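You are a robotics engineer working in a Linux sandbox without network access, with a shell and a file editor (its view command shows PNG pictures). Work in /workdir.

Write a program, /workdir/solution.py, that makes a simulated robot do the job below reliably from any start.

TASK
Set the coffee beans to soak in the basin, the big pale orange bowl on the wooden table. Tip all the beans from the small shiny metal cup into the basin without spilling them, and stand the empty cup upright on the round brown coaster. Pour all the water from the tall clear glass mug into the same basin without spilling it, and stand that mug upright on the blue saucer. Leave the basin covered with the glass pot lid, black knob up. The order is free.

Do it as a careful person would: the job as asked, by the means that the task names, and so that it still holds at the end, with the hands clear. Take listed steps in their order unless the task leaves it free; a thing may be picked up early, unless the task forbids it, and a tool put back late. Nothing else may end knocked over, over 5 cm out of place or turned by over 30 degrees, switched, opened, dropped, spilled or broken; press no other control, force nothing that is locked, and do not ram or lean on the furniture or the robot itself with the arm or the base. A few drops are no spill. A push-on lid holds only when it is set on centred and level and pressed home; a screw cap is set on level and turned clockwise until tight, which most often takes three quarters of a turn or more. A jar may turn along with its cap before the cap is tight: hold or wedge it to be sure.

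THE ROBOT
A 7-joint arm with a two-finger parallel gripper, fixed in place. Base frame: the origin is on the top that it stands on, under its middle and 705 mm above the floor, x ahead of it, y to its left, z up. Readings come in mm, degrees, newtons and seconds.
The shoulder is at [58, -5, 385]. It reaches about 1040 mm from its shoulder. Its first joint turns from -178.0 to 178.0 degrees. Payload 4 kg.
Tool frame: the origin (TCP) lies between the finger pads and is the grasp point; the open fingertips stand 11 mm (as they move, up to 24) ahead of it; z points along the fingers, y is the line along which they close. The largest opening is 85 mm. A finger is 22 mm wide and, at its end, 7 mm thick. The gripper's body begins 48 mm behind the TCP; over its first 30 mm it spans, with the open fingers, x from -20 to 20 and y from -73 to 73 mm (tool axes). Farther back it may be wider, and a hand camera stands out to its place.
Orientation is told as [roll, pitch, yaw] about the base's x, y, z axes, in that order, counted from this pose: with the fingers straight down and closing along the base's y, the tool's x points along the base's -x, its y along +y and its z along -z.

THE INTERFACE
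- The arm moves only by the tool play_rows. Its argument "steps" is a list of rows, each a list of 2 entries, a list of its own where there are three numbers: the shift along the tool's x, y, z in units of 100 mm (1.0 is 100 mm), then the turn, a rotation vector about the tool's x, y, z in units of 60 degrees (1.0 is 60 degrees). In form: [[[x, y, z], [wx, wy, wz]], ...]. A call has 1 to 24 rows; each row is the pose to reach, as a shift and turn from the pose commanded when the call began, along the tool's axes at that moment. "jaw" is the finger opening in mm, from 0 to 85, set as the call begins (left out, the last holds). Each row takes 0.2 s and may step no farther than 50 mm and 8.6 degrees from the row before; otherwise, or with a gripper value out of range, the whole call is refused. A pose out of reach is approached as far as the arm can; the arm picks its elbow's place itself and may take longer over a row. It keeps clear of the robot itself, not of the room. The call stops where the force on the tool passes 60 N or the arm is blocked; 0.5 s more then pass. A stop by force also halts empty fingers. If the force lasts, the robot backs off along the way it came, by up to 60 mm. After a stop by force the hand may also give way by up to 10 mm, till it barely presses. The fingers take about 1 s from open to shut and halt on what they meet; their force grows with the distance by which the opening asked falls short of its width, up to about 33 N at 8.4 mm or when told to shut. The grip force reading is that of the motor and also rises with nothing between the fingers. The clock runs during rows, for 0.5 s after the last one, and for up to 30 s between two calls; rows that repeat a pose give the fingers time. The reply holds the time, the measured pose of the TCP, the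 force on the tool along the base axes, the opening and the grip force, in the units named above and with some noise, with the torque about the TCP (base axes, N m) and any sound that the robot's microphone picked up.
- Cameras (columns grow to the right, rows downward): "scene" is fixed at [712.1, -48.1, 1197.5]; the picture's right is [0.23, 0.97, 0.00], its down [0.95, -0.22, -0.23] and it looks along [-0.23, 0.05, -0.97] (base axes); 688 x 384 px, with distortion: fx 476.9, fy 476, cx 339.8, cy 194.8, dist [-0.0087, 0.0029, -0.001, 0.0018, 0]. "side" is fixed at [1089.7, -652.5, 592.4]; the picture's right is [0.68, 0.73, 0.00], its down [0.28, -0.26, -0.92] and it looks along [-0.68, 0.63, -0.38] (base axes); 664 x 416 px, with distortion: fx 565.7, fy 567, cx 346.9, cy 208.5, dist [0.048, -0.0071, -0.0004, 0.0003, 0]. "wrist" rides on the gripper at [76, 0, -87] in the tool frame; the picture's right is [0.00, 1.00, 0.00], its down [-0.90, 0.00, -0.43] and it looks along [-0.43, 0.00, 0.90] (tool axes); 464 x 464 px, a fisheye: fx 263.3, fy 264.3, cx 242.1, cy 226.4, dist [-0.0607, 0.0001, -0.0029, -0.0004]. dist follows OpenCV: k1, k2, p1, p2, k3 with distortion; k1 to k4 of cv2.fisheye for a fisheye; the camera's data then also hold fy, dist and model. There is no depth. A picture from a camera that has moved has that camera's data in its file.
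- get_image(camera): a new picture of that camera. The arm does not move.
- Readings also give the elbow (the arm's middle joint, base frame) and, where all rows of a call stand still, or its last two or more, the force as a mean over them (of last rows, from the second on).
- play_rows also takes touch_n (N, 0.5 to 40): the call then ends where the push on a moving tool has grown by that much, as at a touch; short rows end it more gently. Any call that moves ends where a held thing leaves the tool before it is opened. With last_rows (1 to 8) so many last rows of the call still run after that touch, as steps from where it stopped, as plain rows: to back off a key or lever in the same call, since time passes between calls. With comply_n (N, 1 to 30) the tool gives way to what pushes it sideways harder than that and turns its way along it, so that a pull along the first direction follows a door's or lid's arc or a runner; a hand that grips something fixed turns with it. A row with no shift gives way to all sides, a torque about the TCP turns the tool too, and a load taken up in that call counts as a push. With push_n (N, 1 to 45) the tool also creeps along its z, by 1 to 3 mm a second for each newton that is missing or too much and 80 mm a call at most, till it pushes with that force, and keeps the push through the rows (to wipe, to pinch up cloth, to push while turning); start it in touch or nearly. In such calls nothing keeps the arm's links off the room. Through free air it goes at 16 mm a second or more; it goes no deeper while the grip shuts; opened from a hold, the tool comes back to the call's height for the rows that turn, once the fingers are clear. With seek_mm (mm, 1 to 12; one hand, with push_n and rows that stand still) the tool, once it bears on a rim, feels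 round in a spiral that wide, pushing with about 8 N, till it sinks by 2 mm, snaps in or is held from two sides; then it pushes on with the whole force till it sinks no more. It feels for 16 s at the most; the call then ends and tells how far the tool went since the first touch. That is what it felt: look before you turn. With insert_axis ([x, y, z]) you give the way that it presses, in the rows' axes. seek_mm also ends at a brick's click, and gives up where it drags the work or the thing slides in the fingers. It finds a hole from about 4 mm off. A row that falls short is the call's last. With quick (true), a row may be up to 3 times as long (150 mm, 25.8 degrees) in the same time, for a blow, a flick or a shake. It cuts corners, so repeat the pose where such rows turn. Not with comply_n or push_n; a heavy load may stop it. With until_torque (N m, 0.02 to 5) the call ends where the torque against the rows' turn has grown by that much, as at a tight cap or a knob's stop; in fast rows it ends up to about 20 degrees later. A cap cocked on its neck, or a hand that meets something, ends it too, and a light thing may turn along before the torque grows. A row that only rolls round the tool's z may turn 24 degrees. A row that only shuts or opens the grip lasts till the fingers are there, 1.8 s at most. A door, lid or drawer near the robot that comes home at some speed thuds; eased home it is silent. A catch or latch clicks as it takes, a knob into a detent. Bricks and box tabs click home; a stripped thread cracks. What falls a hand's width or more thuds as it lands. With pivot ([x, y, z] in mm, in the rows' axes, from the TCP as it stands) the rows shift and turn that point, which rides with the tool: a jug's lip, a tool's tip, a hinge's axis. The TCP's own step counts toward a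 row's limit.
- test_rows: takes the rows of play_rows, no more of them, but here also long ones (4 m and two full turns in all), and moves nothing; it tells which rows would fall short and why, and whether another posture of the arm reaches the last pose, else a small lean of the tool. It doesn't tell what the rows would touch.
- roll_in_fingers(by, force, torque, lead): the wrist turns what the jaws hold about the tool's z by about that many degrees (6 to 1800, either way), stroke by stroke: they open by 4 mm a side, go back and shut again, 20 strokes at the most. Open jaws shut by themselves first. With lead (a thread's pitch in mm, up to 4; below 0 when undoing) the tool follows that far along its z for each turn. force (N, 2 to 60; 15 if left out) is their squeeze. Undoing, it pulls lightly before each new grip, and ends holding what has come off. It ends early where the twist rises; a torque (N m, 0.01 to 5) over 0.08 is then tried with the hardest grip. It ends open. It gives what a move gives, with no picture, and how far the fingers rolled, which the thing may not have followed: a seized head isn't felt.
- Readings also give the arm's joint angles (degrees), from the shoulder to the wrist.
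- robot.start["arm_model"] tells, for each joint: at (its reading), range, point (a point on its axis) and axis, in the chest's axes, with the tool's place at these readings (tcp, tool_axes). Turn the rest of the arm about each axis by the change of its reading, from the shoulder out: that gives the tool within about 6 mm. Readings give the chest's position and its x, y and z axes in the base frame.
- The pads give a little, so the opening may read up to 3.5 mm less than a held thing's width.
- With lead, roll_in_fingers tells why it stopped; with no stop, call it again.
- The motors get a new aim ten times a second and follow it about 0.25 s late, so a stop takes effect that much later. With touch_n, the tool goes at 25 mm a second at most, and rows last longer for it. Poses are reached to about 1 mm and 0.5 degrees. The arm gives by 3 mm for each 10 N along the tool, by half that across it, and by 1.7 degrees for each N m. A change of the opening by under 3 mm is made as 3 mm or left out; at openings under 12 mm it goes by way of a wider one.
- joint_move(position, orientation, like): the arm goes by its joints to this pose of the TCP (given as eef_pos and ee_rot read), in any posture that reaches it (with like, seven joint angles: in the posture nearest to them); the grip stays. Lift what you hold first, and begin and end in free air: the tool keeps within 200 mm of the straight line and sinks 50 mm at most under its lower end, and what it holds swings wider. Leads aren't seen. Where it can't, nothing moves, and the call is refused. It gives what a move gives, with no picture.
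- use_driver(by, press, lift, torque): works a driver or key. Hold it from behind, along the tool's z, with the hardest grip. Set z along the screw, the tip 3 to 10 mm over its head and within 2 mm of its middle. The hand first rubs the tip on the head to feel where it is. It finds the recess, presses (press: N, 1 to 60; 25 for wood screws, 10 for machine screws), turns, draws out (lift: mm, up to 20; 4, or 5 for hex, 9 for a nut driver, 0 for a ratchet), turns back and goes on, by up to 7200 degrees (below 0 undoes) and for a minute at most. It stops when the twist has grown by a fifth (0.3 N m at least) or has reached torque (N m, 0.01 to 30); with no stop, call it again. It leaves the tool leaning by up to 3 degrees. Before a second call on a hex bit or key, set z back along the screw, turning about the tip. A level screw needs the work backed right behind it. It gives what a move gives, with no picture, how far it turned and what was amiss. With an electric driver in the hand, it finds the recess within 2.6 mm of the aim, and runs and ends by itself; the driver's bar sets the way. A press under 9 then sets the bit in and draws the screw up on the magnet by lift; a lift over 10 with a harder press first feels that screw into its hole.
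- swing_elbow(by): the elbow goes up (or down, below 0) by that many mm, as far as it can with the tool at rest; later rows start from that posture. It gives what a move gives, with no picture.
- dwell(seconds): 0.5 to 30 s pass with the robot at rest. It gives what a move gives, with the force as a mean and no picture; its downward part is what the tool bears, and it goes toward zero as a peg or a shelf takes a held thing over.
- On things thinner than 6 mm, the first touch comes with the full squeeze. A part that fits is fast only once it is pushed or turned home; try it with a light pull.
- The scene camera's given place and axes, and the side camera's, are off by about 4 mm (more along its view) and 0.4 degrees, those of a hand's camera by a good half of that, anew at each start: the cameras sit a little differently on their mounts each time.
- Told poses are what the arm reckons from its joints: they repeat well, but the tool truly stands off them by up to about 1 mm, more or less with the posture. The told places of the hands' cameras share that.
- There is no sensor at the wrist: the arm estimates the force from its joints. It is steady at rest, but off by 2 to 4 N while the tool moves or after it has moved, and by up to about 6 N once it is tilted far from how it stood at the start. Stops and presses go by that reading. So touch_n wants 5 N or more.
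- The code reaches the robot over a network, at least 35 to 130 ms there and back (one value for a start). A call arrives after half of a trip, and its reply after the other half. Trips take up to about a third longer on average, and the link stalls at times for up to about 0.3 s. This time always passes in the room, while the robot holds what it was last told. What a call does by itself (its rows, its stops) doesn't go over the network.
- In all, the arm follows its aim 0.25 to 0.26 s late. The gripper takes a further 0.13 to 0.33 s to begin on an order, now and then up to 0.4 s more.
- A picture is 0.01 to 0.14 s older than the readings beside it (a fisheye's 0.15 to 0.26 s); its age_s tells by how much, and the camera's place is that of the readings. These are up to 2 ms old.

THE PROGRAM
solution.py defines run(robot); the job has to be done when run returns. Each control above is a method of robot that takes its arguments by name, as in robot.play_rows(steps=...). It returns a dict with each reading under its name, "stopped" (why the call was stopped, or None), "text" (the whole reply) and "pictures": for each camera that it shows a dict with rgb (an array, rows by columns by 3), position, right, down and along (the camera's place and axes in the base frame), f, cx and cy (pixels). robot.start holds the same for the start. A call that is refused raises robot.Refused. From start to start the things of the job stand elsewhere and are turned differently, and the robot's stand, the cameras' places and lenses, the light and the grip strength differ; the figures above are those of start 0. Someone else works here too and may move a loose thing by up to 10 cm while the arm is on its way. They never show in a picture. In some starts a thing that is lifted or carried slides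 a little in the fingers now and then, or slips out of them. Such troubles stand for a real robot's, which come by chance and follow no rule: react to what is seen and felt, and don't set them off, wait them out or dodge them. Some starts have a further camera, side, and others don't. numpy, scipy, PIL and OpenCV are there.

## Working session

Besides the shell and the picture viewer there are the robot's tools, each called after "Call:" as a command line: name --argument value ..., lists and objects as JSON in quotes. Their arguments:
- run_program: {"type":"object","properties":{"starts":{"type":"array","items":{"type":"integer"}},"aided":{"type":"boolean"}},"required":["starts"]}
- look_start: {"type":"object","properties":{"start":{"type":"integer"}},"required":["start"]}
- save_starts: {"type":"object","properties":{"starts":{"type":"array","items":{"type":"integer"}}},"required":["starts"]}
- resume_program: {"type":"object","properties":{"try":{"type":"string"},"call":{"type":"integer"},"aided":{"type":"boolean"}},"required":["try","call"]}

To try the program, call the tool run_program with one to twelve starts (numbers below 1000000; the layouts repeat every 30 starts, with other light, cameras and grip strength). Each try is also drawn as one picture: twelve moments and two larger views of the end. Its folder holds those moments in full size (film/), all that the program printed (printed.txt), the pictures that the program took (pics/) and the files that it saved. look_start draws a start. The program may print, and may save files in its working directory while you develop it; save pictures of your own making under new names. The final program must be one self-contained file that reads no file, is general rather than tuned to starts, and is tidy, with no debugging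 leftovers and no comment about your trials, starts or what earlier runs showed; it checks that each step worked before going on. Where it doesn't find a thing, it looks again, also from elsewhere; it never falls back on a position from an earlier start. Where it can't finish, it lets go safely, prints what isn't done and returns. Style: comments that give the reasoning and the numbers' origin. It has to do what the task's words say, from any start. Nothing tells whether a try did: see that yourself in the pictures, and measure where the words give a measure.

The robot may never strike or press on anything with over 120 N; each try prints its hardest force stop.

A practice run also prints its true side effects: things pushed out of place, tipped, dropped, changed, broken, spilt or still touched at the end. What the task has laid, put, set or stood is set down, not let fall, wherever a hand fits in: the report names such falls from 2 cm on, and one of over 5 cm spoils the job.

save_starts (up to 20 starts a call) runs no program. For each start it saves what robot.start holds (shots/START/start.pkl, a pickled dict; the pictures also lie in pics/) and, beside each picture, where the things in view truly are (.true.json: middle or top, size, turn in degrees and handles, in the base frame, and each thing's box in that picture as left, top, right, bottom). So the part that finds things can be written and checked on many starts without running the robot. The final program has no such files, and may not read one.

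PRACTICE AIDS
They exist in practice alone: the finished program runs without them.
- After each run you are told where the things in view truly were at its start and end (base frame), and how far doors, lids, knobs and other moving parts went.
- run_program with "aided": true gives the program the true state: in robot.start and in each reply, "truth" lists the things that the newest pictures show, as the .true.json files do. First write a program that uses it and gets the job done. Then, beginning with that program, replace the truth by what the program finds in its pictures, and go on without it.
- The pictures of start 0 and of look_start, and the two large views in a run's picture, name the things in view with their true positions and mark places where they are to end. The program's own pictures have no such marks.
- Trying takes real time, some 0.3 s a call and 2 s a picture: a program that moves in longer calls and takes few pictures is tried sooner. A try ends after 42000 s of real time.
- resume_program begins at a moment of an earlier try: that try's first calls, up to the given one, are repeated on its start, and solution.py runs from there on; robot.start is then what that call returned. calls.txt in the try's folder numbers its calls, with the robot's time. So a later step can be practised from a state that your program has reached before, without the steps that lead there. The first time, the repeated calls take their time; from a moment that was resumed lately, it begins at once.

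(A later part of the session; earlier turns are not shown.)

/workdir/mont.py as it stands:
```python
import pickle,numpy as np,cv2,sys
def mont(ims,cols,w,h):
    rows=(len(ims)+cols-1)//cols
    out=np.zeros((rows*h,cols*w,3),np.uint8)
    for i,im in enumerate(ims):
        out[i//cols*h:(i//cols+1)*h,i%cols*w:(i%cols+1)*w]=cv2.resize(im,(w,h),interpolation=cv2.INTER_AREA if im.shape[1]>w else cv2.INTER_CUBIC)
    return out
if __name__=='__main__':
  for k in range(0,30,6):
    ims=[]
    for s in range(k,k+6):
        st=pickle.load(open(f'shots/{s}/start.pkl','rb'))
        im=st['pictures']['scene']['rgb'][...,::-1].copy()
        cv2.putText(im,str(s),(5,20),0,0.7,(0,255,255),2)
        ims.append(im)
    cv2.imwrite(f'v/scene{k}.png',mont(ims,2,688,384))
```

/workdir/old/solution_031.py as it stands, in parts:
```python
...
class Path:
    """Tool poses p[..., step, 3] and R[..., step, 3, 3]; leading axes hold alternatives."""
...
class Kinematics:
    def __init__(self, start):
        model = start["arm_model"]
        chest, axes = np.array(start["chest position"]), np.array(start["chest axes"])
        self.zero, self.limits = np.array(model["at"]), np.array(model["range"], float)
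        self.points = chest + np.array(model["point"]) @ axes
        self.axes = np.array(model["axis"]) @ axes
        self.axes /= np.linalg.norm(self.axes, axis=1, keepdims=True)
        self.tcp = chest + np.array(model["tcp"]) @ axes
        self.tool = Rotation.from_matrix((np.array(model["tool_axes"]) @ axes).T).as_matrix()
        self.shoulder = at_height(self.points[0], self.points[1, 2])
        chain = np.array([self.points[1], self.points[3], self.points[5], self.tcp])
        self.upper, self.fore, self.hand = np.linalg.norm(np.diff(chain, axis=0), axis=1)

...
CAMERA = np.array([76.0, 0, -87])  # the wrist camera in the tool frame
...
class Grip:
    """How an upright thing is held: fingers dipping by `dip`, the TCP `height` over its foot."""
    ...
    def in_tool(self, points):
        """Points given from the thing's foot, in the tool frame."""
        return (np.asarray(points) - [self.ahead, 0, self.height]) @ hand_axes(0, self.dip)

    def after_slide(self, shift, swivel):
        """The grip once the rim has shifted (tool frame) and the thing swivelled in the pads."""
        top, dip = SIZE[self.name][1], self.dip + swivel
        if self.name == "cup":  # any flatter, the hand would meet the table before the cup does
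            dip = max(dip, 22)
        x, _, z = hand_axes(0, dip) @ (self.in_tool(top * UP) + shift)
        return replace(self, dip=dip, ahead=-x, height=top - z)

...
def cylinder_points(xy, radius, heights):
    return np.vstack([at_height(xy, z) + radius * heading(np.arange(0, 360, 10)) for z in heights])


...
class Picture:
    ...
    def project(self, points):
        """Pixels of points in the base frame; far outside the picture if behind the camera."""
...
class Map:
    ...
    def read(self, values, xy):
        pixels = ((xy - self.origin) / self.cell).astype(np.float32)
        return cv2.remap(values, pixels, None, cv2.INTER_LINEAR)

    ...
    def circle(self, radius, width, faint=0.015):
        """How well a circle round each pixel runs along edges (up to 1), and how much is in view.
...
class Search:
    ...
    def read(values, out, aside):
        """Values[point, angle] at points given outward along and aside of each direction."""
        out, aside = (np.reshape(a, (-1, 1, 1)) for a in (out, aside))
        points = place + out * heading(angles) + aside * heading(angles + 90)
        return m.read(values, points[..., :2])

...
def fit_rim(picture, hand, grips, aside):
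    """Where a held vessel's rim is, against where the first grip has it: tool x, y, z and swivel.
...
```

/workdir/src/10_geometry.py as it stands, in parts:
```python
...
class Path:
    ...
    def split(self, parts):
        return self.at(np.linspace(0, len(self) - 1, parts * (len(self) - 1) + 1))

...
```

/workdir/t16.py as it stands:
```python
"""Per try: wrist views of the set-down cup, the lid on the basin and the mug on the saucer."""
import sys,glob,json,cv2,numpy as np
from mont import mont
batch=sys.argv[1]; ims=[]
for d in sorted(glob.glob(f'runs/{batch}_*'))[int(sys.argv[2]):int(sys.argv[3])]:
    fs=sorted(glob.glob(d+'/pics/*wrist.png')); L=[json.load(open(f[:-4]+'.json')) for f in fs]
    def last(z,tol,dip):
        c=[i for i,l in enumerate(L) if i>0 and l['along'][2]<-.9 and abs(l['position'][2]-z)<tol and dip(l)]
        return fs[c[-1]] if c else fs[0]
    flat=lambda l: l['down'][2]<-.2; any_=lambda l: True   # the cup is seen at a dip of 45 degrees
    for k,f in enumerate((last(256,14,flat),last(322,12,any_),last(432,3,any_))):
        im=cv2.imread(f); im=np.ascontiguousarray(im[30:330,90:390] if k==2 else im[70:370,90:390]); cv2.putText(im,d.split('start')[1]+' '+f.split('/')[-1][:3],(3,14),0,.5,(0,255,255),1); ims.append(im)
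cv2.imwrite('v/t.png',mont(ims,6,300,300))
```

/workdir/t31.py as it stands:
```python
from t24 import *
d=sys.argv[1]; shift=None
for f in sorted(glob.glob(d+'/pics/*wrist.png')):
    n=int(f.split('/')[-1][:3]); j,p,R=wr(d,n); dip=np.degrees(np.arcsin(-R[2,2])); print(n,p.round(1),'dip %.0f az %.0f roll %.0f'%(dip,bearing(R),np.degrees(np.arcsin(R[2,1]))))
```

View /workdir/v/t.png

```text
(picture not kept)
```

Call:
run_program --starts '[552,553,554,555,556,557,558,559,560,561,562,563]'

```text
start 552: the program ran to its end; ended at 248 s after 103 calls; force stops 0; side effects: none; picture: runs/032_start552/film.png
truly, at the start (base frame, mm): cup of coffee beans middle [451.0, -163.0, 35.0], turned -13.0 degrees; popcorn bowl middle [372.0, -330.0, 43.0], turned -93.0 degrees; cork coaster middle [293.0, 163.0, 3.0], turned -138.0 degrees; glass mug middle [512.0, -723.0, 75.0], turned -39.0 degrees; saucer middle [249.0, -685.0, 8.0], turned 61.0 degrees; glass pot lid middle [150.0, -300.0, 28.0], turned -90.0 degrees
truly, at the end (base frame, mm): cup of coffee beans middle [295.0, 163.0, 41.0], turned -44.0 degrees; popcorn bowl middle [372.0, -330.0, 43.0], turned -93.0 degrees; cork coaster middle [293.0, 163.0, 3.0], turned -138.0 degrees; glass mug middle [267.0, -688.0, 80.0], turned -8.0 degrees; saucer middle [249.0, -685.0, 8.0], turned 61.0 degrees; glass pot lid middle [373.0, -330.0, 114.0], turned -90.0 degrees
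truly, parts that move: coffee mill drawer slides from 0 (shut) to 75 (open) mm: 0 at the start, 0 to 0 on the way, 0 at the end; coffee mill crank turns from 0 (shut) to 360 (open) degrees: 0 at the start, 0 to 0 on the way, 0 at the end

start 553: the program ran to its end; ended at 308 s after 126 calls; force stops 0; side effects: none; picture: runs/032_start553/film.png
truly, at the start (base frame, mm): cup of coffee beans middle [406.0, -118.0, 35.0], turned -2.0 degrees; popcorn bowl middle [434.0, -316.0, 43.0], turned -119.0 degrees; cork coaster middle [454.0, -4.0, 3.0], turned 40.0 degrees; glass mug middle [419.0, -667.0, 75.0], turned -92.0 degrees; saucer middle [123.0, -768.0, 8.0], turned -122.0 degrees; glass pot lid middle [150.0, -350.0, 28.0], turned -90.0 degrees
truly, at the end (base frame, mm): cup of coffee beans middle [454.0, -5.0, 41.0], turned 18.0 degrees; popcorn bowl middle [434.0, -316.0, 43.0], turned -119.0 degrees; cork coaster middle [454.0, -4.0, 3.0], turned 40.0 degrees; glass mug middle [108.0, -776.0, 80.0], turned -149.0 degrees; saucer middle [123.0, -768.0, 8.0], turned -122.0 degrees; glass pot lid middle [436.0, -316.0, 114.0], turned -92.0 degrees
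truly, parts that move: coffee mill drawer slides from 0 (shut) to 75 (open) mm: 0 at the start, 0 to 0 on the way, 0 at the end
Setback: the mug has slid in the fingers.
Setback: the mug is not where it was.

start 554: the program ran to its end; ended at 275 s after 115 calls; force stops 0; side effects: none; picture: runs/032_start554/film.png
truly, at the start (base frame, mm): cup of coffee beans middle [397.0, -211.0, 35.0], turned -14.0 degrees; popcorn bowl middle [478.0, -372.0, 43.0], turned -174.0 degrees; cork coaster middle [432.0, 74.0, 3.0], turned -24.0 degrees; glass mug middle [461.0, -570.0, 75.0], turned -114.0 degrees; saucer middle [77.0, -705.0, 8.0], turned -49.0 degrees; glass pot lid middle [150.0, -350.0, 28.0], turned -90.0 degrees
truly, at the end (base frame, mm): cup of coffee beans middle [431.0, 72.0, 41.0], turned -14.0 degrees; popcorn bowl middle [478.0, -372.0, 43.0], turned -174.0 degrees; cork coaster middle [432.0, 74.0, 3.0], turned -24.0 degrees; glass mug middle [64.0, -718.0, 80.0], turned -133.0 degrees; saucer middle [77.0, -705.0, 8.0], turned -49.0 degrees; glass pot lid middle [479.0, -373.0, 114.0], turned -90.0 degrees
truly, parts that move: coffee mill drawer slides from 0 (shut) to 75 (open) mm: 0 at the start, 0 to 0 on the way, 0 at the end; coffee mill crank turns from 0 (shut) to 360 (open) degrees: 0 at the start, 0 to 0 on the way, 0 at the end

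start 555: the program ran to its end; ended at 262 s after 104 calls; force stops 0; side effects: none; picture: runs/032_start555/film.png
truly, at the start (base frame, mm): cup of coffee beans middle [370.0, -203.0, 35.0], turned -177.0 degrees; popcorn bowl middle [404.0, -417.0, 43.0], turned -173.0 degrees; cork coaster middle [508.0, 36.0, 3.0], turned 25.0 degrees; glass mug middle [525.0, -809.0, 75.0], turned -86.0 degrees; saucer middle [206.0, -626.0, 8.0], turned -74.0 degrees; glass pot lid middle [150.0, -350.0, 28.0], turned -90.0 degrees
truly, at the end (base frame, mm): cup of coffee beans middle [509.0, 36.0, 41.0], turned -133.0 degrees; popcorn bowl middle [404.0, -417.0, 43.0], turned -173.0 degrees; cork coaster middle [508.0, 36.0, 3.0], turned 25.0 degrees; glass mug middle [201.0, -647.0, 80.0], turned -111.0 degrees; saucer middle [206.0, -626.0, 8.0], turned -74.0 degrees; glass pot lid middle [407.0, -417.0, 114.0], turned -90.0 degrees
truly, parts that move: coffee mill drawer slides from 0 (shut) to 75 (open) mm: 0 at the start, 0 to 0 on the way, 0 at the end

start 556: the program ran to its end; ended at 232 s after 97 calls; force stops 0; side effects: none; picture: runs/032_start556/film.png
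truly, at the start (base frame, mm): cup of coffee beans middle [382.0, -100.0, 35.0], turned 146.0 degrees; popcorn bowl middle [446.0, -283.0, 43.0], turned -6.0 degrees; cork coaster middle [391.0, 104.0, 3.0], turned -146.0 degrees; glass mug middle [477.0, -515.0, 75.0], turned 161.0 degrees; saucer middle [59.0, -606.0, 8.0], turned 37.0 degrees; glass pot lid middle [150.0, -300.0, 28.0], turned -90.0 degrees
truly, at the end (base frame, mm): cup of coffee beans middle [391.0, 101.0, 41.0], turned 161.0 degrees; popcorn bowl middle [446.0, -283.0, 43.0], turned -6.0 degrees; cork coaster middle [391.0, 104.0, 3.0], turned -146.0 degrees; glass mug middle [45.0, -596.0, 80.0], turned 133.0 degrees; saucer middle [59.0, -606.0, 8.0], turned 37.0 degrees; glass pot lid middle [446.0, -283.0, 114.0], turned -90.0 degrees
truly, parts that move: coffee mill drawer slides from 0 (shut) to 75 (open) mm: 0 at the start, 0 to 0 on the way, 0 at the end; coffee mill crank turns from 0 (shut) to 360 (open) degrees: 0 at the start, 0 to 0 on the way, 0 at the end

start 557: the program ran to its end; ended at 253 s after 103 calls; force stops 0; side effects: none; picture: runs/032_start557/film.png
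truly, at the start (base frame, mm): cup of coffee beans middle [319.0, 40.0, 35.0], turned 149.0 degrees; popcorn bowl middle [487.0, -287.0, 43.0], turned -78.0 degrees; cork coaster middle [466.0, 7.0, 3.0], turned 129.0 degrees; glass mug middle [390.0, -822.0, 75.0], turned -113.0 degrees; saucer middle [129.0, -676.0, 8.0], turned -169.0 degrees; glass pot lid middle [150.0, -350.0, 28.0], turned -90.0 degrees
truly, at the end (base frame, mm): cup of coffee beans middle [466.0, 6.0, 41.0], turned 102.0 degrees; popcorn bowl middle [487.0, -287.0, 43.0], turned -78.0 degrees; cork coaster middle [466.0, 7.0, 3.0], turned 129.0 degrees; glass mug middle [118.0, -688.0, 80.0], turned -134.0 degrees; saucer middle [129.0, -676.0, 8.0], turned -169.0 degrees; glass pot lid middle [488.0, -287.0, 114.0], turned -90.0 degrees
truly, parts that move: coffee mill drawer slides from 0 (shut) to 75 (open) mm: 0 at the start, 0 to 0 on the way, 0 at the end

start 558: the program ran to its end; ended at 274 s after 111 calls; force stops 0; side effects: none; picture: runs/032_start558/film.png
truly, at the start (base frame, mm): cup of coffee beans middle [428.0, -217.0, 35.0], turned 49.0 degrees; popcorn bowl middle [419.0, -484.0, 43.0], turned 35.0 degrees; cork coaster middle [455.0, -3.0, 3.0], turned -2.0 degrees; glass mug middle [334.0, -780.0, 75.0], turned 103.0 degrees; saucer middle [136.0, -702.0, 8.0], turned -68.0 degrees; glass pot lid middle [150.0, -350.0, 28.0], turned -90.0 degrees
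truly, at the end (base frame, mm): cup of coffee beans middle [455.0, -3.0, 41.0], turned 76.0 degrees; popcorn bowl middle [419.0, -484.0, 43.0], turned 36.0 degrees; cork coaster middle [455.0, -3.0, 3.0], turned -2.0 degrees; glass mug middle [151.0, -721.0, 80.0], turned -38.0 degrees; saucer middle [136.0, -702.0, 8.0], turned -68.0 degrees; glass pot lid middle [418.0, -485.0, 114.0], turned -105.0 degrees

start 559: the program ran to its end; ended at 245 s after 99 calls; force stops 0; side effects: none; picture: runs/032_start559/film.png
truly, at the start (base frame, mm): cup of coffee beans middle [446.0, -60.0, 35.0], turned 127.0 degrees; popcorn bowl middle [459.0, -370.0, 43.0], turned 84.0 degrees; cork coaster middle [488.0, 47.0, 3.0], turned -91.0 degrees; glass mug middle [348.0, -564.0, 75.0], turned -17.0 degrees; saucer middle [414.0, -721.0, 8.0], turned 176.0 degrees; glass pot lid middle [270.0, -124.0, 28.0], turned -86.0 degrees
truly, at the end (base frame, mm): cup of coffee beans middle [487.0, 48.0, 41.0], turned 143.0 degrees; popcorn bowl middle [459.0, -370.0, 43.0], turned 84.0 degrees; cork coaster middle [488.0, 47.0, 3.0], turned -91.0 degrees; glass mug middle [420.0, -739.0, 80.0], turned -64.0 degrees; saucer middle [414.0, -721.0, 8.0], turned 176.0 degrees; glass pot lid middle [458.0, -369.0, 114.0], turned -40.0 degrees
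truly, parts that move: coffee mill drawer slides from 0 (shut) to 75 (open) mm: 0 at the start, 0 to 0 on the way, 0 at the end

start 560: the program ran to its end; ended at 254 s after 116 calls; force stops 0; side effects: none; picture: runs/032_start560/film.png
truly, at the start (base frame, mm): cup of coffee beans middle [428.0, -61.0, 35.0], turned -68.0 degrees; popcorn bowl middle [466.0, -336.0, 43.0], turned 13.0 degrees; cork coaster middle [304.0, -6.0, 3.0], turned 29.0 degrees; glass mug middle [305.0, -546.0, 75.0], turned 53.0 degrees; saucer middle [100.0, -548.0, 8.0], turned -9.0 degrees; glass pot lid middle [150.0, -300.0, 28.0], turned -90.0 degrees
truly, at the end (base frame, mm): cup of coffee beans middle [303.0, -4.0, 41.0], turned -9.0 degrees; popcorn bowl middle [466.0, -336.0, 43.0], turned 13.0 degrees; cork coaster middle [304.0, -6.0, 3.0], turned 29.0 degrees; glass mug middle [114.0, -538.0, 80.0], turned 36.0 degrees; saucer middle [100.0, -548.0, 8.0], turned -9.0 degrees; glass pot lid middle [465.0, -339.0, 114.0], turned -93.0 degrees
Setback: the lid met something over the basin.

start 561: the program ran to its end; ended at 245 s after 99 calls; force stops 0; side effects: none; picture: runs/032_start561/film.png
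truly, at the start (base frame, mm): cup of coffee beans middle [513.0, 42.0, 35.0], turned -143.0 degrees; popcorn bowl middle [458.0, -390.0, 43.0], turned 169.0 degrees; cork coaster middle [388.0, 82.0, 3.0], turned 39.0 degrees; glass mug middle [418.0, -629.0, 75.0], turned -53.0 degrees; saucer middle [212.0, -696.0, 8.0], turned -50.0 degrees; glass pot lid middle [150.0, -350.0, 28.0], turned -90.0 degrees
truly, at the end (base frame, mm): cup of coffee beans middle [388.0, 81.0, 41.0], turned 157.0 degrees; popcorn bowl middle [458.0, -390.0, 43.0], turned 169.0 degrees; cork coaster middle [388.0, 82.0, 3.0], turned 39.0 degrees; glass mug middle [208.0, -716.0, 80.0], turned -103.0 degrees; saucer middle [212.0, -696.0, 8.0], turned -50.0 degrees; glass pot lid middle [458.0, -391.0, 114.0], turned -90.0 degrees
truly, parts that move: coffee mill crank turns from 0 (shut) to 360 (open) degrees: 0 at the start, 0 to 0 on the way, 0 at the end; coffee mill drawer slides from 0 (shut) to 75 (open) mm: 0 at the start, 0 to 0 on the way, 0 at the end

start 562: the program ran to its end; ended at 251 s after 99 calls; force stops 0; side effects: none; picture: runs/032_start562/film.png
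truly, at the start (base frame, mm): cup of coffee beans middle [463.0, -5.0, 35.0], turned -11.0 degrees; popcorn bowl middle [394.0, -402.0, 43.0], turned -86.0 degrees; cork coaster middle [470.0, -131.0, 3.0], turned -68.0 degrees; glass mug middle [331.0, -759.0, 75.0], turned -135.0 degrees; saucer middle [73.0, -727.0, 8.0], turned -69.0 degrees; glass pot lid middle [150.0, -350.0, 28.0], turned -90.0 degrees
truly, at the end (base frame, mm): cup of coffee beans middle [465.0, -135.0, 41.0], turned -57.0 degrees; popcorn bowl middle [394.0, -402.0, 43.0], turned -86.0 degrees; cork coaster middle [470.0, -131.0, 3.0], turned -68.0 degrees; glass mug middle [80.0, -747.0, 80.0], turned -77.0 degrees; saucer middle [73.0, -727.0, 8.0], turned -69.0 degrees; glass pot lid middle [394.0, -401.0, 114.0], turned -90.0 degrees

start 563: the program ran to its end; ended at 282 s after 116 calls; force stops 0; side effects: none; picture: runs/032_start563/film.png
truly, at the start (base frame, mm): cup of coffee beans middle [352.0, 34.0, 35.0], turned 60.0 degrees; popcorn bowl middle [426.0, -365.0, 43.0], turned -25.0 degrees; cork coaster middle [276.0, -132.0, 3.0], turned -59.0 degrees; glass mug middle [377.0, -783.0, 75.0], turned -109.0 degrees; saucer middle [171.0, -727.0, 8.0], turned 111.0 degrees; glass pot lid middle [150.0, -350.0, 28.0], turned -90.0 degrees
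truly, at the end (base frame, mm): cup of coffee beans middle [276.0, -133.0, 41.0], turned 46.0 degrees; popcorn bowl middle [426.0, -365.0, 43.0], turned -25.0 degrees; cork coaster middle [276.0, -132.0, 3.0], turned -59.0 degrees; glass mug middle [158.0, -741.0, 80.0], turned -149.0 degrees; saucer middle [171.0, -727.0, 8.0], turned 111.0 degrees; glass pot lid middle [425.0, -363.0, 114.0], turned -90.0 degrees
truly, parts that move: coffee mill drawer slides from 0 (shut) to 75 (open) mm: 0 at the start, 0 to 0 on the way, 0 at the end
Setback: the fingers missed the lid.
```

```bash
cd /workdir && python3 t16.py 032 0 6 && cp v/t.png v/a.png; python3 t16.py 032 6 12 && cp v/t.png v/b.png; python3 t40.py 032 | cut -c1-50; grep -H "" runs/032_*/printed.txt
```

```text
runs/032_start552 6 [(344, 220), (332, 222), (345,
runs/032_start553 8 [(376, 236), (374, 245), (376,
runs/032_start554 6 [(382, 140), (382, 134)]
runs/032_start555 7 [(316, 192), (491, 319)]
runs/032_start556 5 [(389, 242), (392, 250), (436,
runs/032_start557 6 []
runs/032_start558 5 [(45, 82)]
runs/032_start559 5 [(346, 300)]
runs/032_start560 7 [(284, 262), (280, 266), (289,
runs/032_start561 5 []
runs/032_start562 5 [(386, 330), (307, 239), (405,
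runs/032_start563 6 [(372, 230), (392, 244), (391,
runs/032_start553/printed.txt:Setback: the mug has slid in the fingers.
runs/032_start553/printed.txt:Setback: the mug is not where it was.
runs/032_start560/printed.txt:Setback: the lid met something over the basin.
runs/032_start563/printed.txt:Setback: the fingers missed the lid.
```

View /workdir/v/a.png

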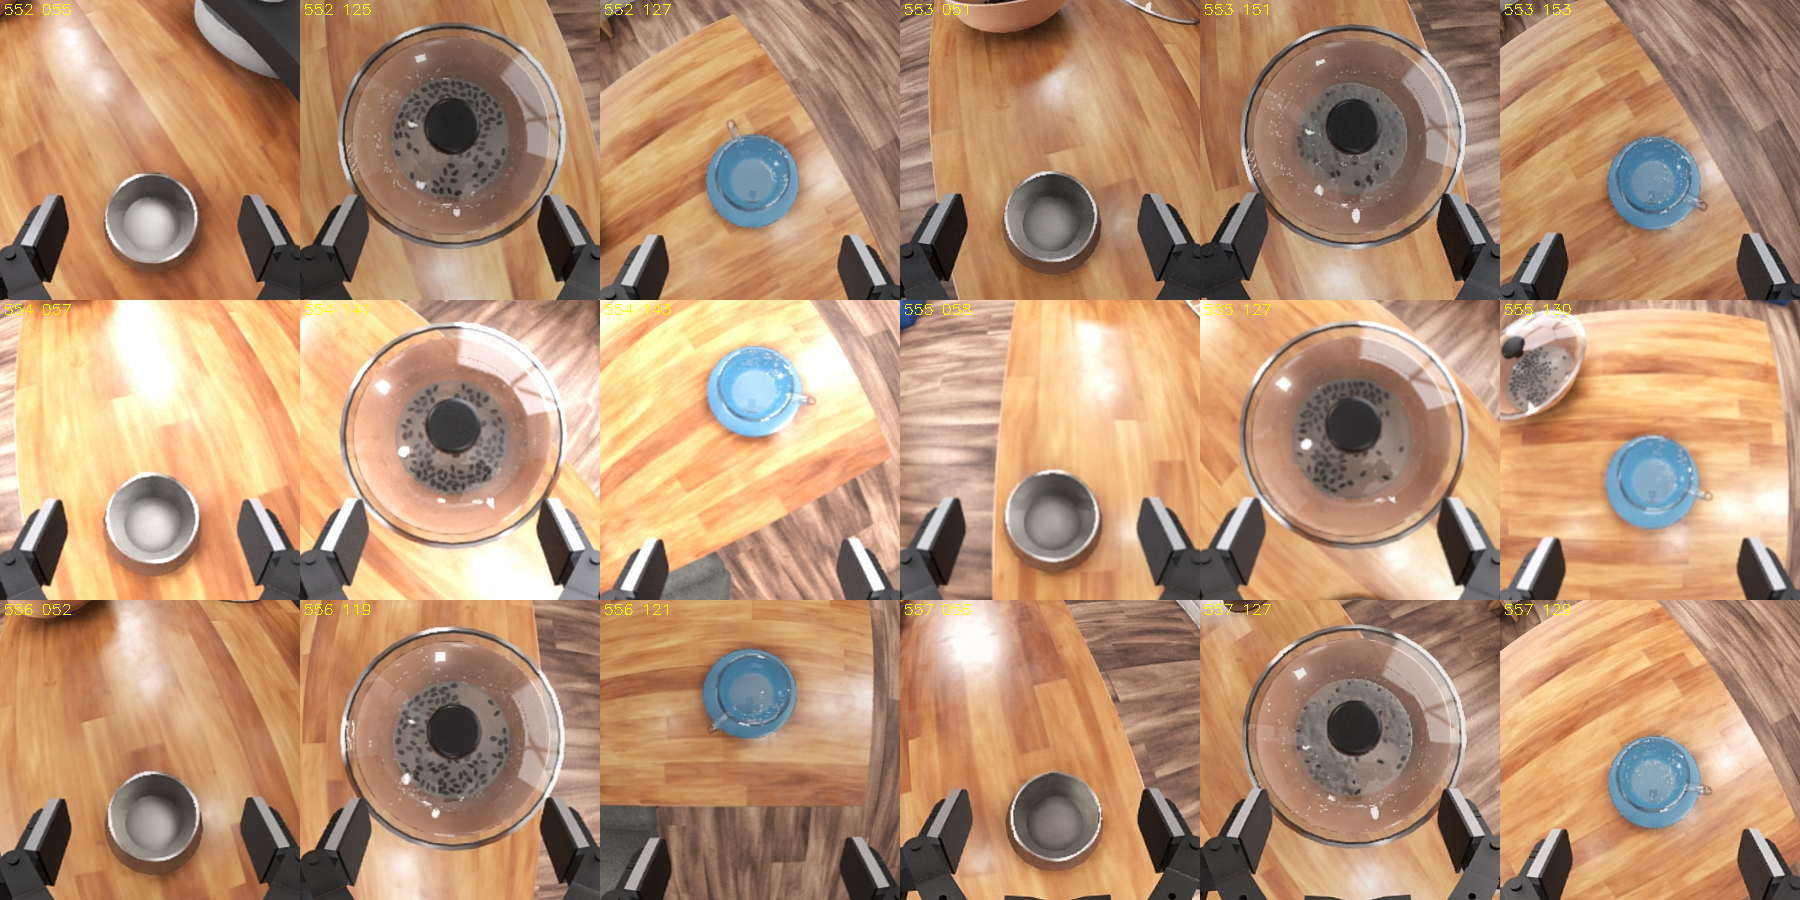

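View /workdir/v/b.png

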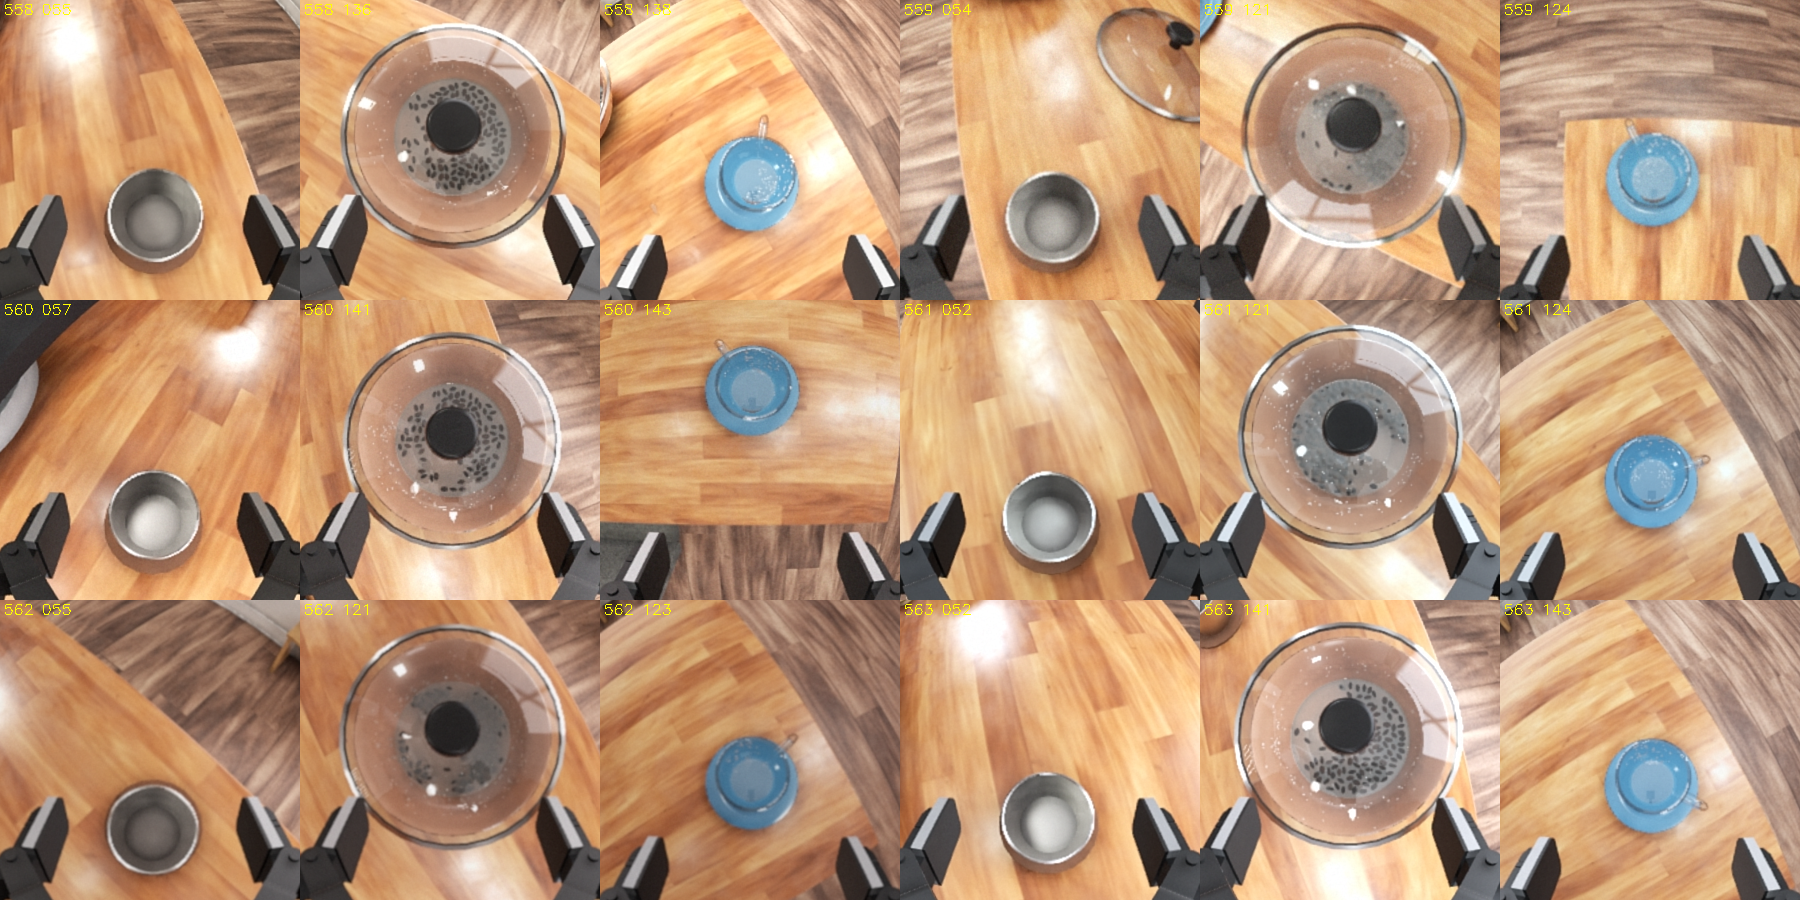

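View /workdir/v/specks.png

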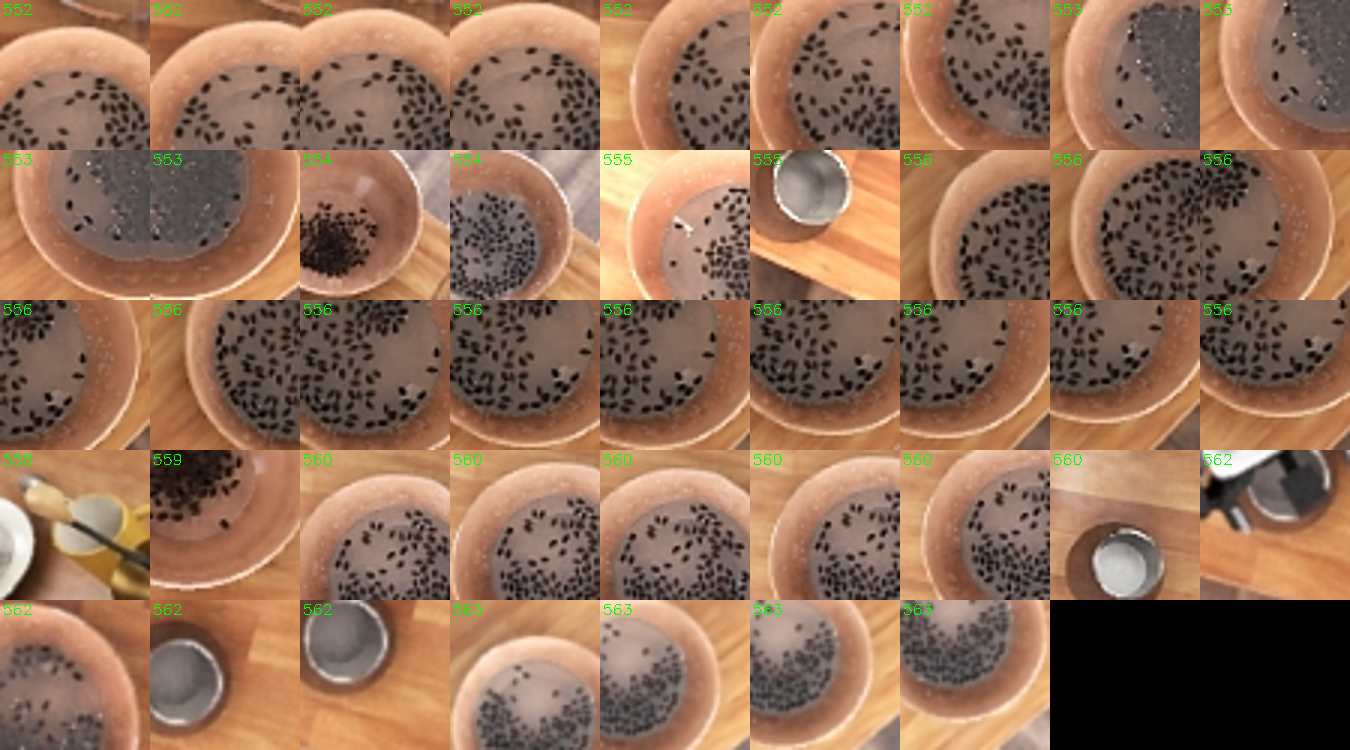

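```bash
cd /workdir && python3 t31.py runs/032_start553 | sed -n 12,24p; python3 t31.py runs/032_start560 | tail -12; python3 - <<'E'
import glob,json,cv2,numpy as np
w=lambda s: sorted(glob.glob(f'runs/032_start{s}/pics/*wrist.png'))
fs=w(553)[13:21]+w(560)[-10:-2][:8]+[w(563)[i] for i in (-11,-10,-9,-7)]
ims=[]
for f in fs:
    im=cv2.resize(cv2.imread(f)[20:440,30:450],(320,320)); cv2.putText(im,f.split('start')[1][:3]+' '+f[-13:-10],(3,14),0,.5,(0,255,255),1); ims.append(im)
cv2.imwrite('v/t.png',np.vstack([np.hstack(ims[i:i+4]) for i in range(0,20,4)]))
E
```

```text
49 [474.3  62.3  98.4] dip 35 az 255 roll -0
51 [457.7   7.  142.9] dip 45 az 255 roll 0
56 [ 416.7 -637.6  215.2] dip 45 az -62 roll -0
59 [ 384.2 -576.1  103.2] dip 18 az -62 roll -0
64 [ 422.8 -647.8  198. ] dip 18 az -62 roll -0
67 [ 424.7 -652.9  159.1] dip 18 az -62 roll 0
69 [ 425.9 -655.9  176.1] dip 4 az -62 roll -0
72 [ 429.5 -662.6  164.3] dip 4 az -62 roll -0
80 [ 416.4 -636.4  215.2] dip 45 az -62 roll -0
88 [ 414.8 -628.4  320.1] dip 65 az -60 roll -0
92 [ 428.6 -671.6  215.7] dip 45 az -28 roll 0
94 [ 368.8 -641.6  103.4] dip 18 az -28 roll -0
99 [ 440.4 -677.4  197.3] dip 18 az -28 roll -0
98 [  20.  -525.7  127.9] dip 18 az -15 roll -0
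100 [  85.5 -545.   223.4] dip 45 az -15 roll 0
109 [ 137.6 -349.   126.4] dip 65 az 75 roll -0
111 [ 140.  -332.7  135.9] dip 65 az 75 roll 0
116 [ 149.1 -298.6  179.6] dip 65 az 75 roll 0
119 [ 465.3 -334.7  178.7] dip 65 az 75 roll 0
122 [ 465.8 -334.5  174.9] dip 65 az 75 roll 0
129 [ 464.8 -334.3  189. ] dip 65 az 75 roll -0
132 [ 466.1 -334.   179.9] dip 65 az 75 roll -0
134 [ 465.7 -334.8  174.3] dip 65 az 75 roll -0
141 [ 452.6 -384.8  220.9] dip 65 az 75 roll 0
143 [   9.8 -548.   337.6] dip 85 az 0 roll -0
```

View /workdir/v/t.png

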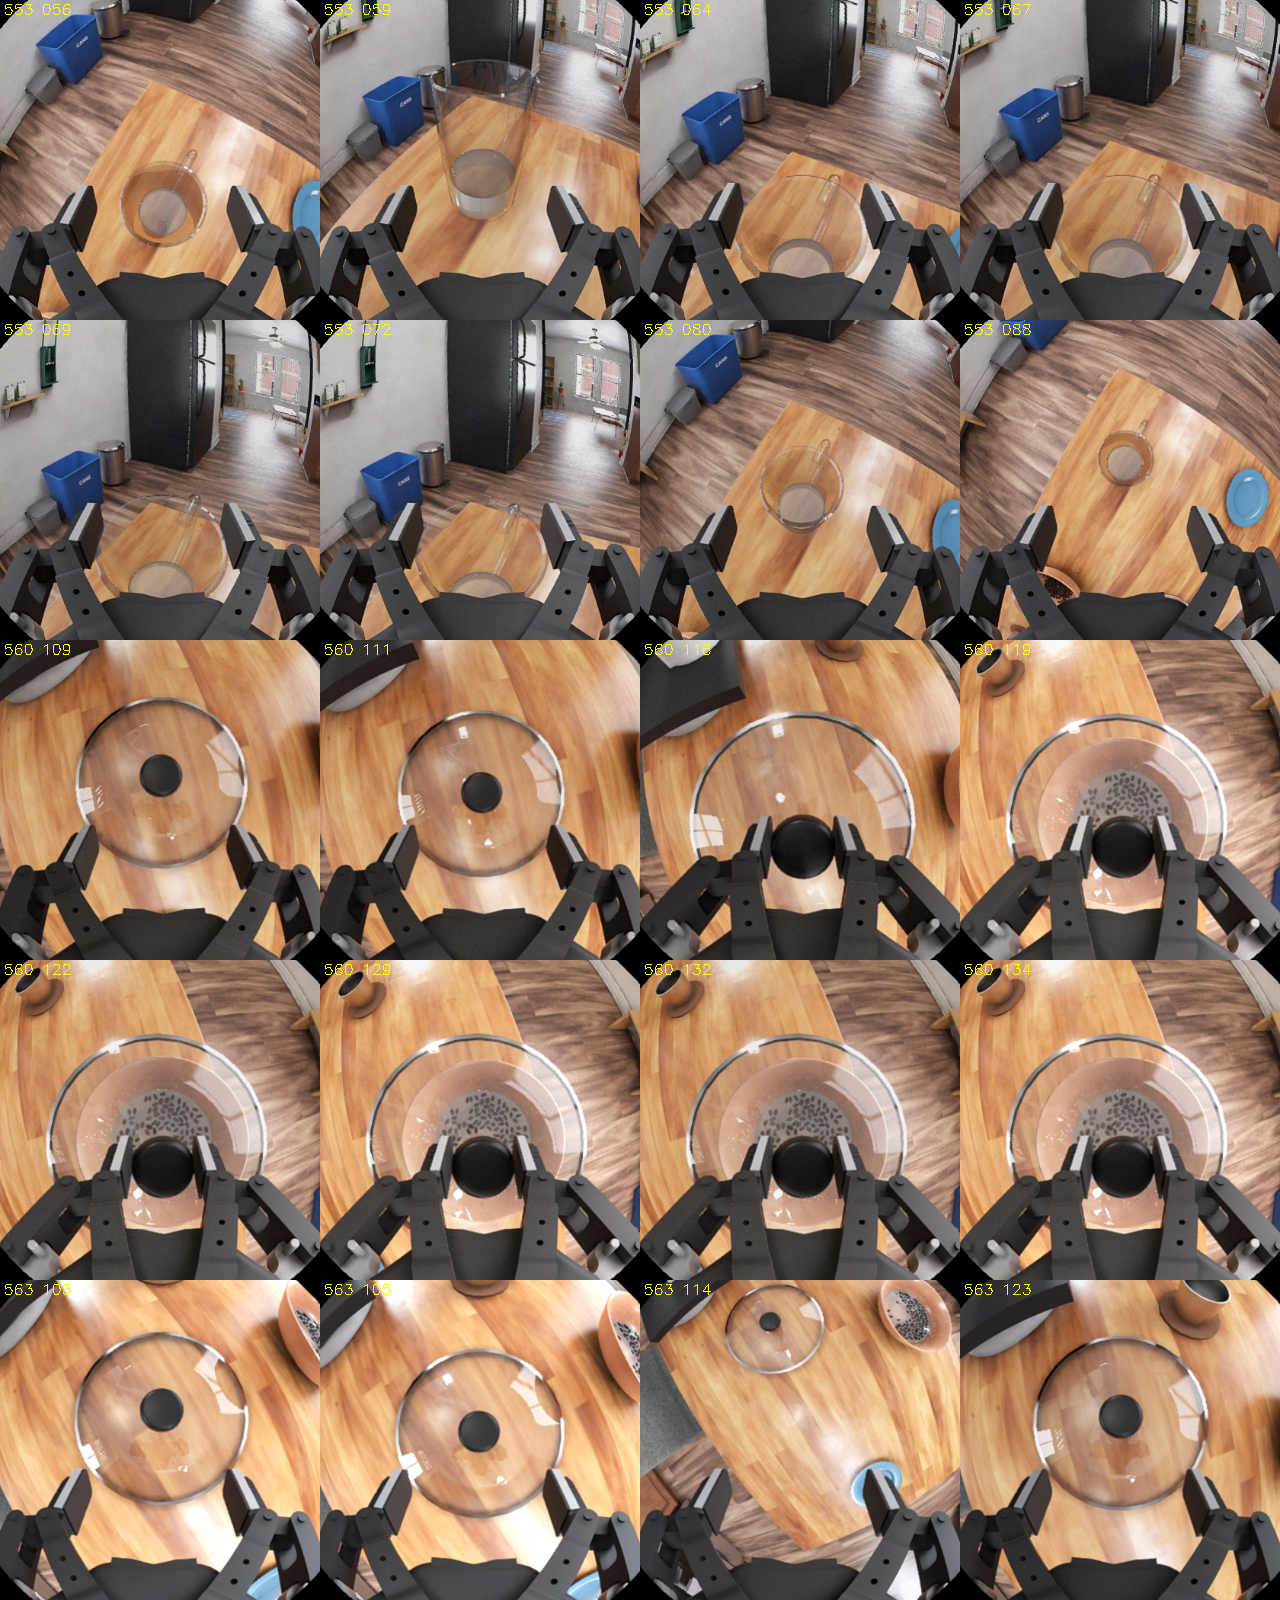

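```bash
cd /workdir && sed -n 40,66p runs/032_start553/calls.txt | tr '\n' ';'; cat > t46.py <<'E'
import sys, json, numpy as np, cv2
from PIL import Image
exec(open('old/solution_031.py').read())
def load(f):
    d=json.load(open(f.replace('.png','.json'))); d['rgb']=np.array(Image.open(f).convert('RGB')); return d
def hand(d):
    C=np.array([d['right'],d['down'],d['along']]).T
    T=np.array([[0,1,0],[-0.90,0,-0.43],[-0.43,0,0.90]]).T; T/=np.linalg.norm(T,axis=0)
    R=Rotation.from_matrix(C@T.T).as_matrix(); return Path(np.array(d['position'])-R@CAMERA,R)
taken=Grip('mug',18,76,-30.); held=taken; ims=[]
for n in (64,67,69,72):
    d=load('runs/032_start553/pics/%03d_wrist.png'%n); P=Picture(d); h=hand(d)
    *shift,sw=fit_rim(P,h,[held,taken],2); raw=held.after_slide(shift,sw); print(n,np.round(shift,1),round(sw,1),raw)
    im=cv2.resize(P.rgb,None,fx=2,fy=2,interpolation=cv2.INTER_CUBIC); plain=im.copy()
    for u,v in 2*P.project(h.p[0]+raw.in_tool(cylinder_points((0,0),37.5,[150]))@h.R[0].T): cv2.circle(im,(int(u+.5),int(v+.5)),2,(0,255,0),-1)
    ims.append(np.vstack([plain[440:820,270:690],im[440:820,270:690]]))
    sw*=abs(sw)>5
    if sw or np.linalg.norm(shift)>4: held=held.after_slide(shift,sw)
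Image.fromarray(np.hstack(ims)).save('v/t.png')
E
python3 t46.py
```

```text
40 94.1 s get_image;41 104.4 s joint_move;42 108.6 s joint_move;43 108.7 s get_image;44 111.1 s play_rows;45 111.1 s get_image;46 115.5 s play_rows;47 118.0 s play_rows;48 122.2 s play_rows;49 122.2 s get_image;50 126.2 s play_rows;51 126.2 s get_image;52 131.7 s play_rows;53 131.8 s get_image;54 136.1 s play_rows;55 136.2 s get_image;56 141.0 s play_rows;57 144.3 s play_rows;58 148.0 s play_rows;59 149.3 s play_rows;60 149.3 s get_image;61 156.7 s joint_move;62 156.7 s get_image;63 158.2 s play_rows;64 158.3 s get_image;65 161.7 s play_rows;66 166.1 s play_rows;64 [-52.2   1.5   9.1] -3.1 Grip(name='mug', dip=np.float64(14.9), height=np.float64(128.87927765936007), handle=-30.0, ahead=np.float64(8.672257816921075))
67 [0.1 0.  0.4] 3.1 Grip(name='mug', dip=np.float64(21.1), height=np.float64(128.18156615542995), handle=-30.0, ahead=np.float64(5.902680132596148))
69 [-0.3  1.5 -0.4] -4.8 Grip(name='mug', dip=np.float64(13.2), height=np.float64(129.39525931669675), handle=-30.0, ahead=np.float64(9.764367680300134))
72 [-0.4  1.5 -0.8] -5.6 Grip(name='mug', dip=np.float64(12.4), height=np.float64(129.48580236334948), handle=-30.0, ahead=np.float64(10.50134228575731))
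```

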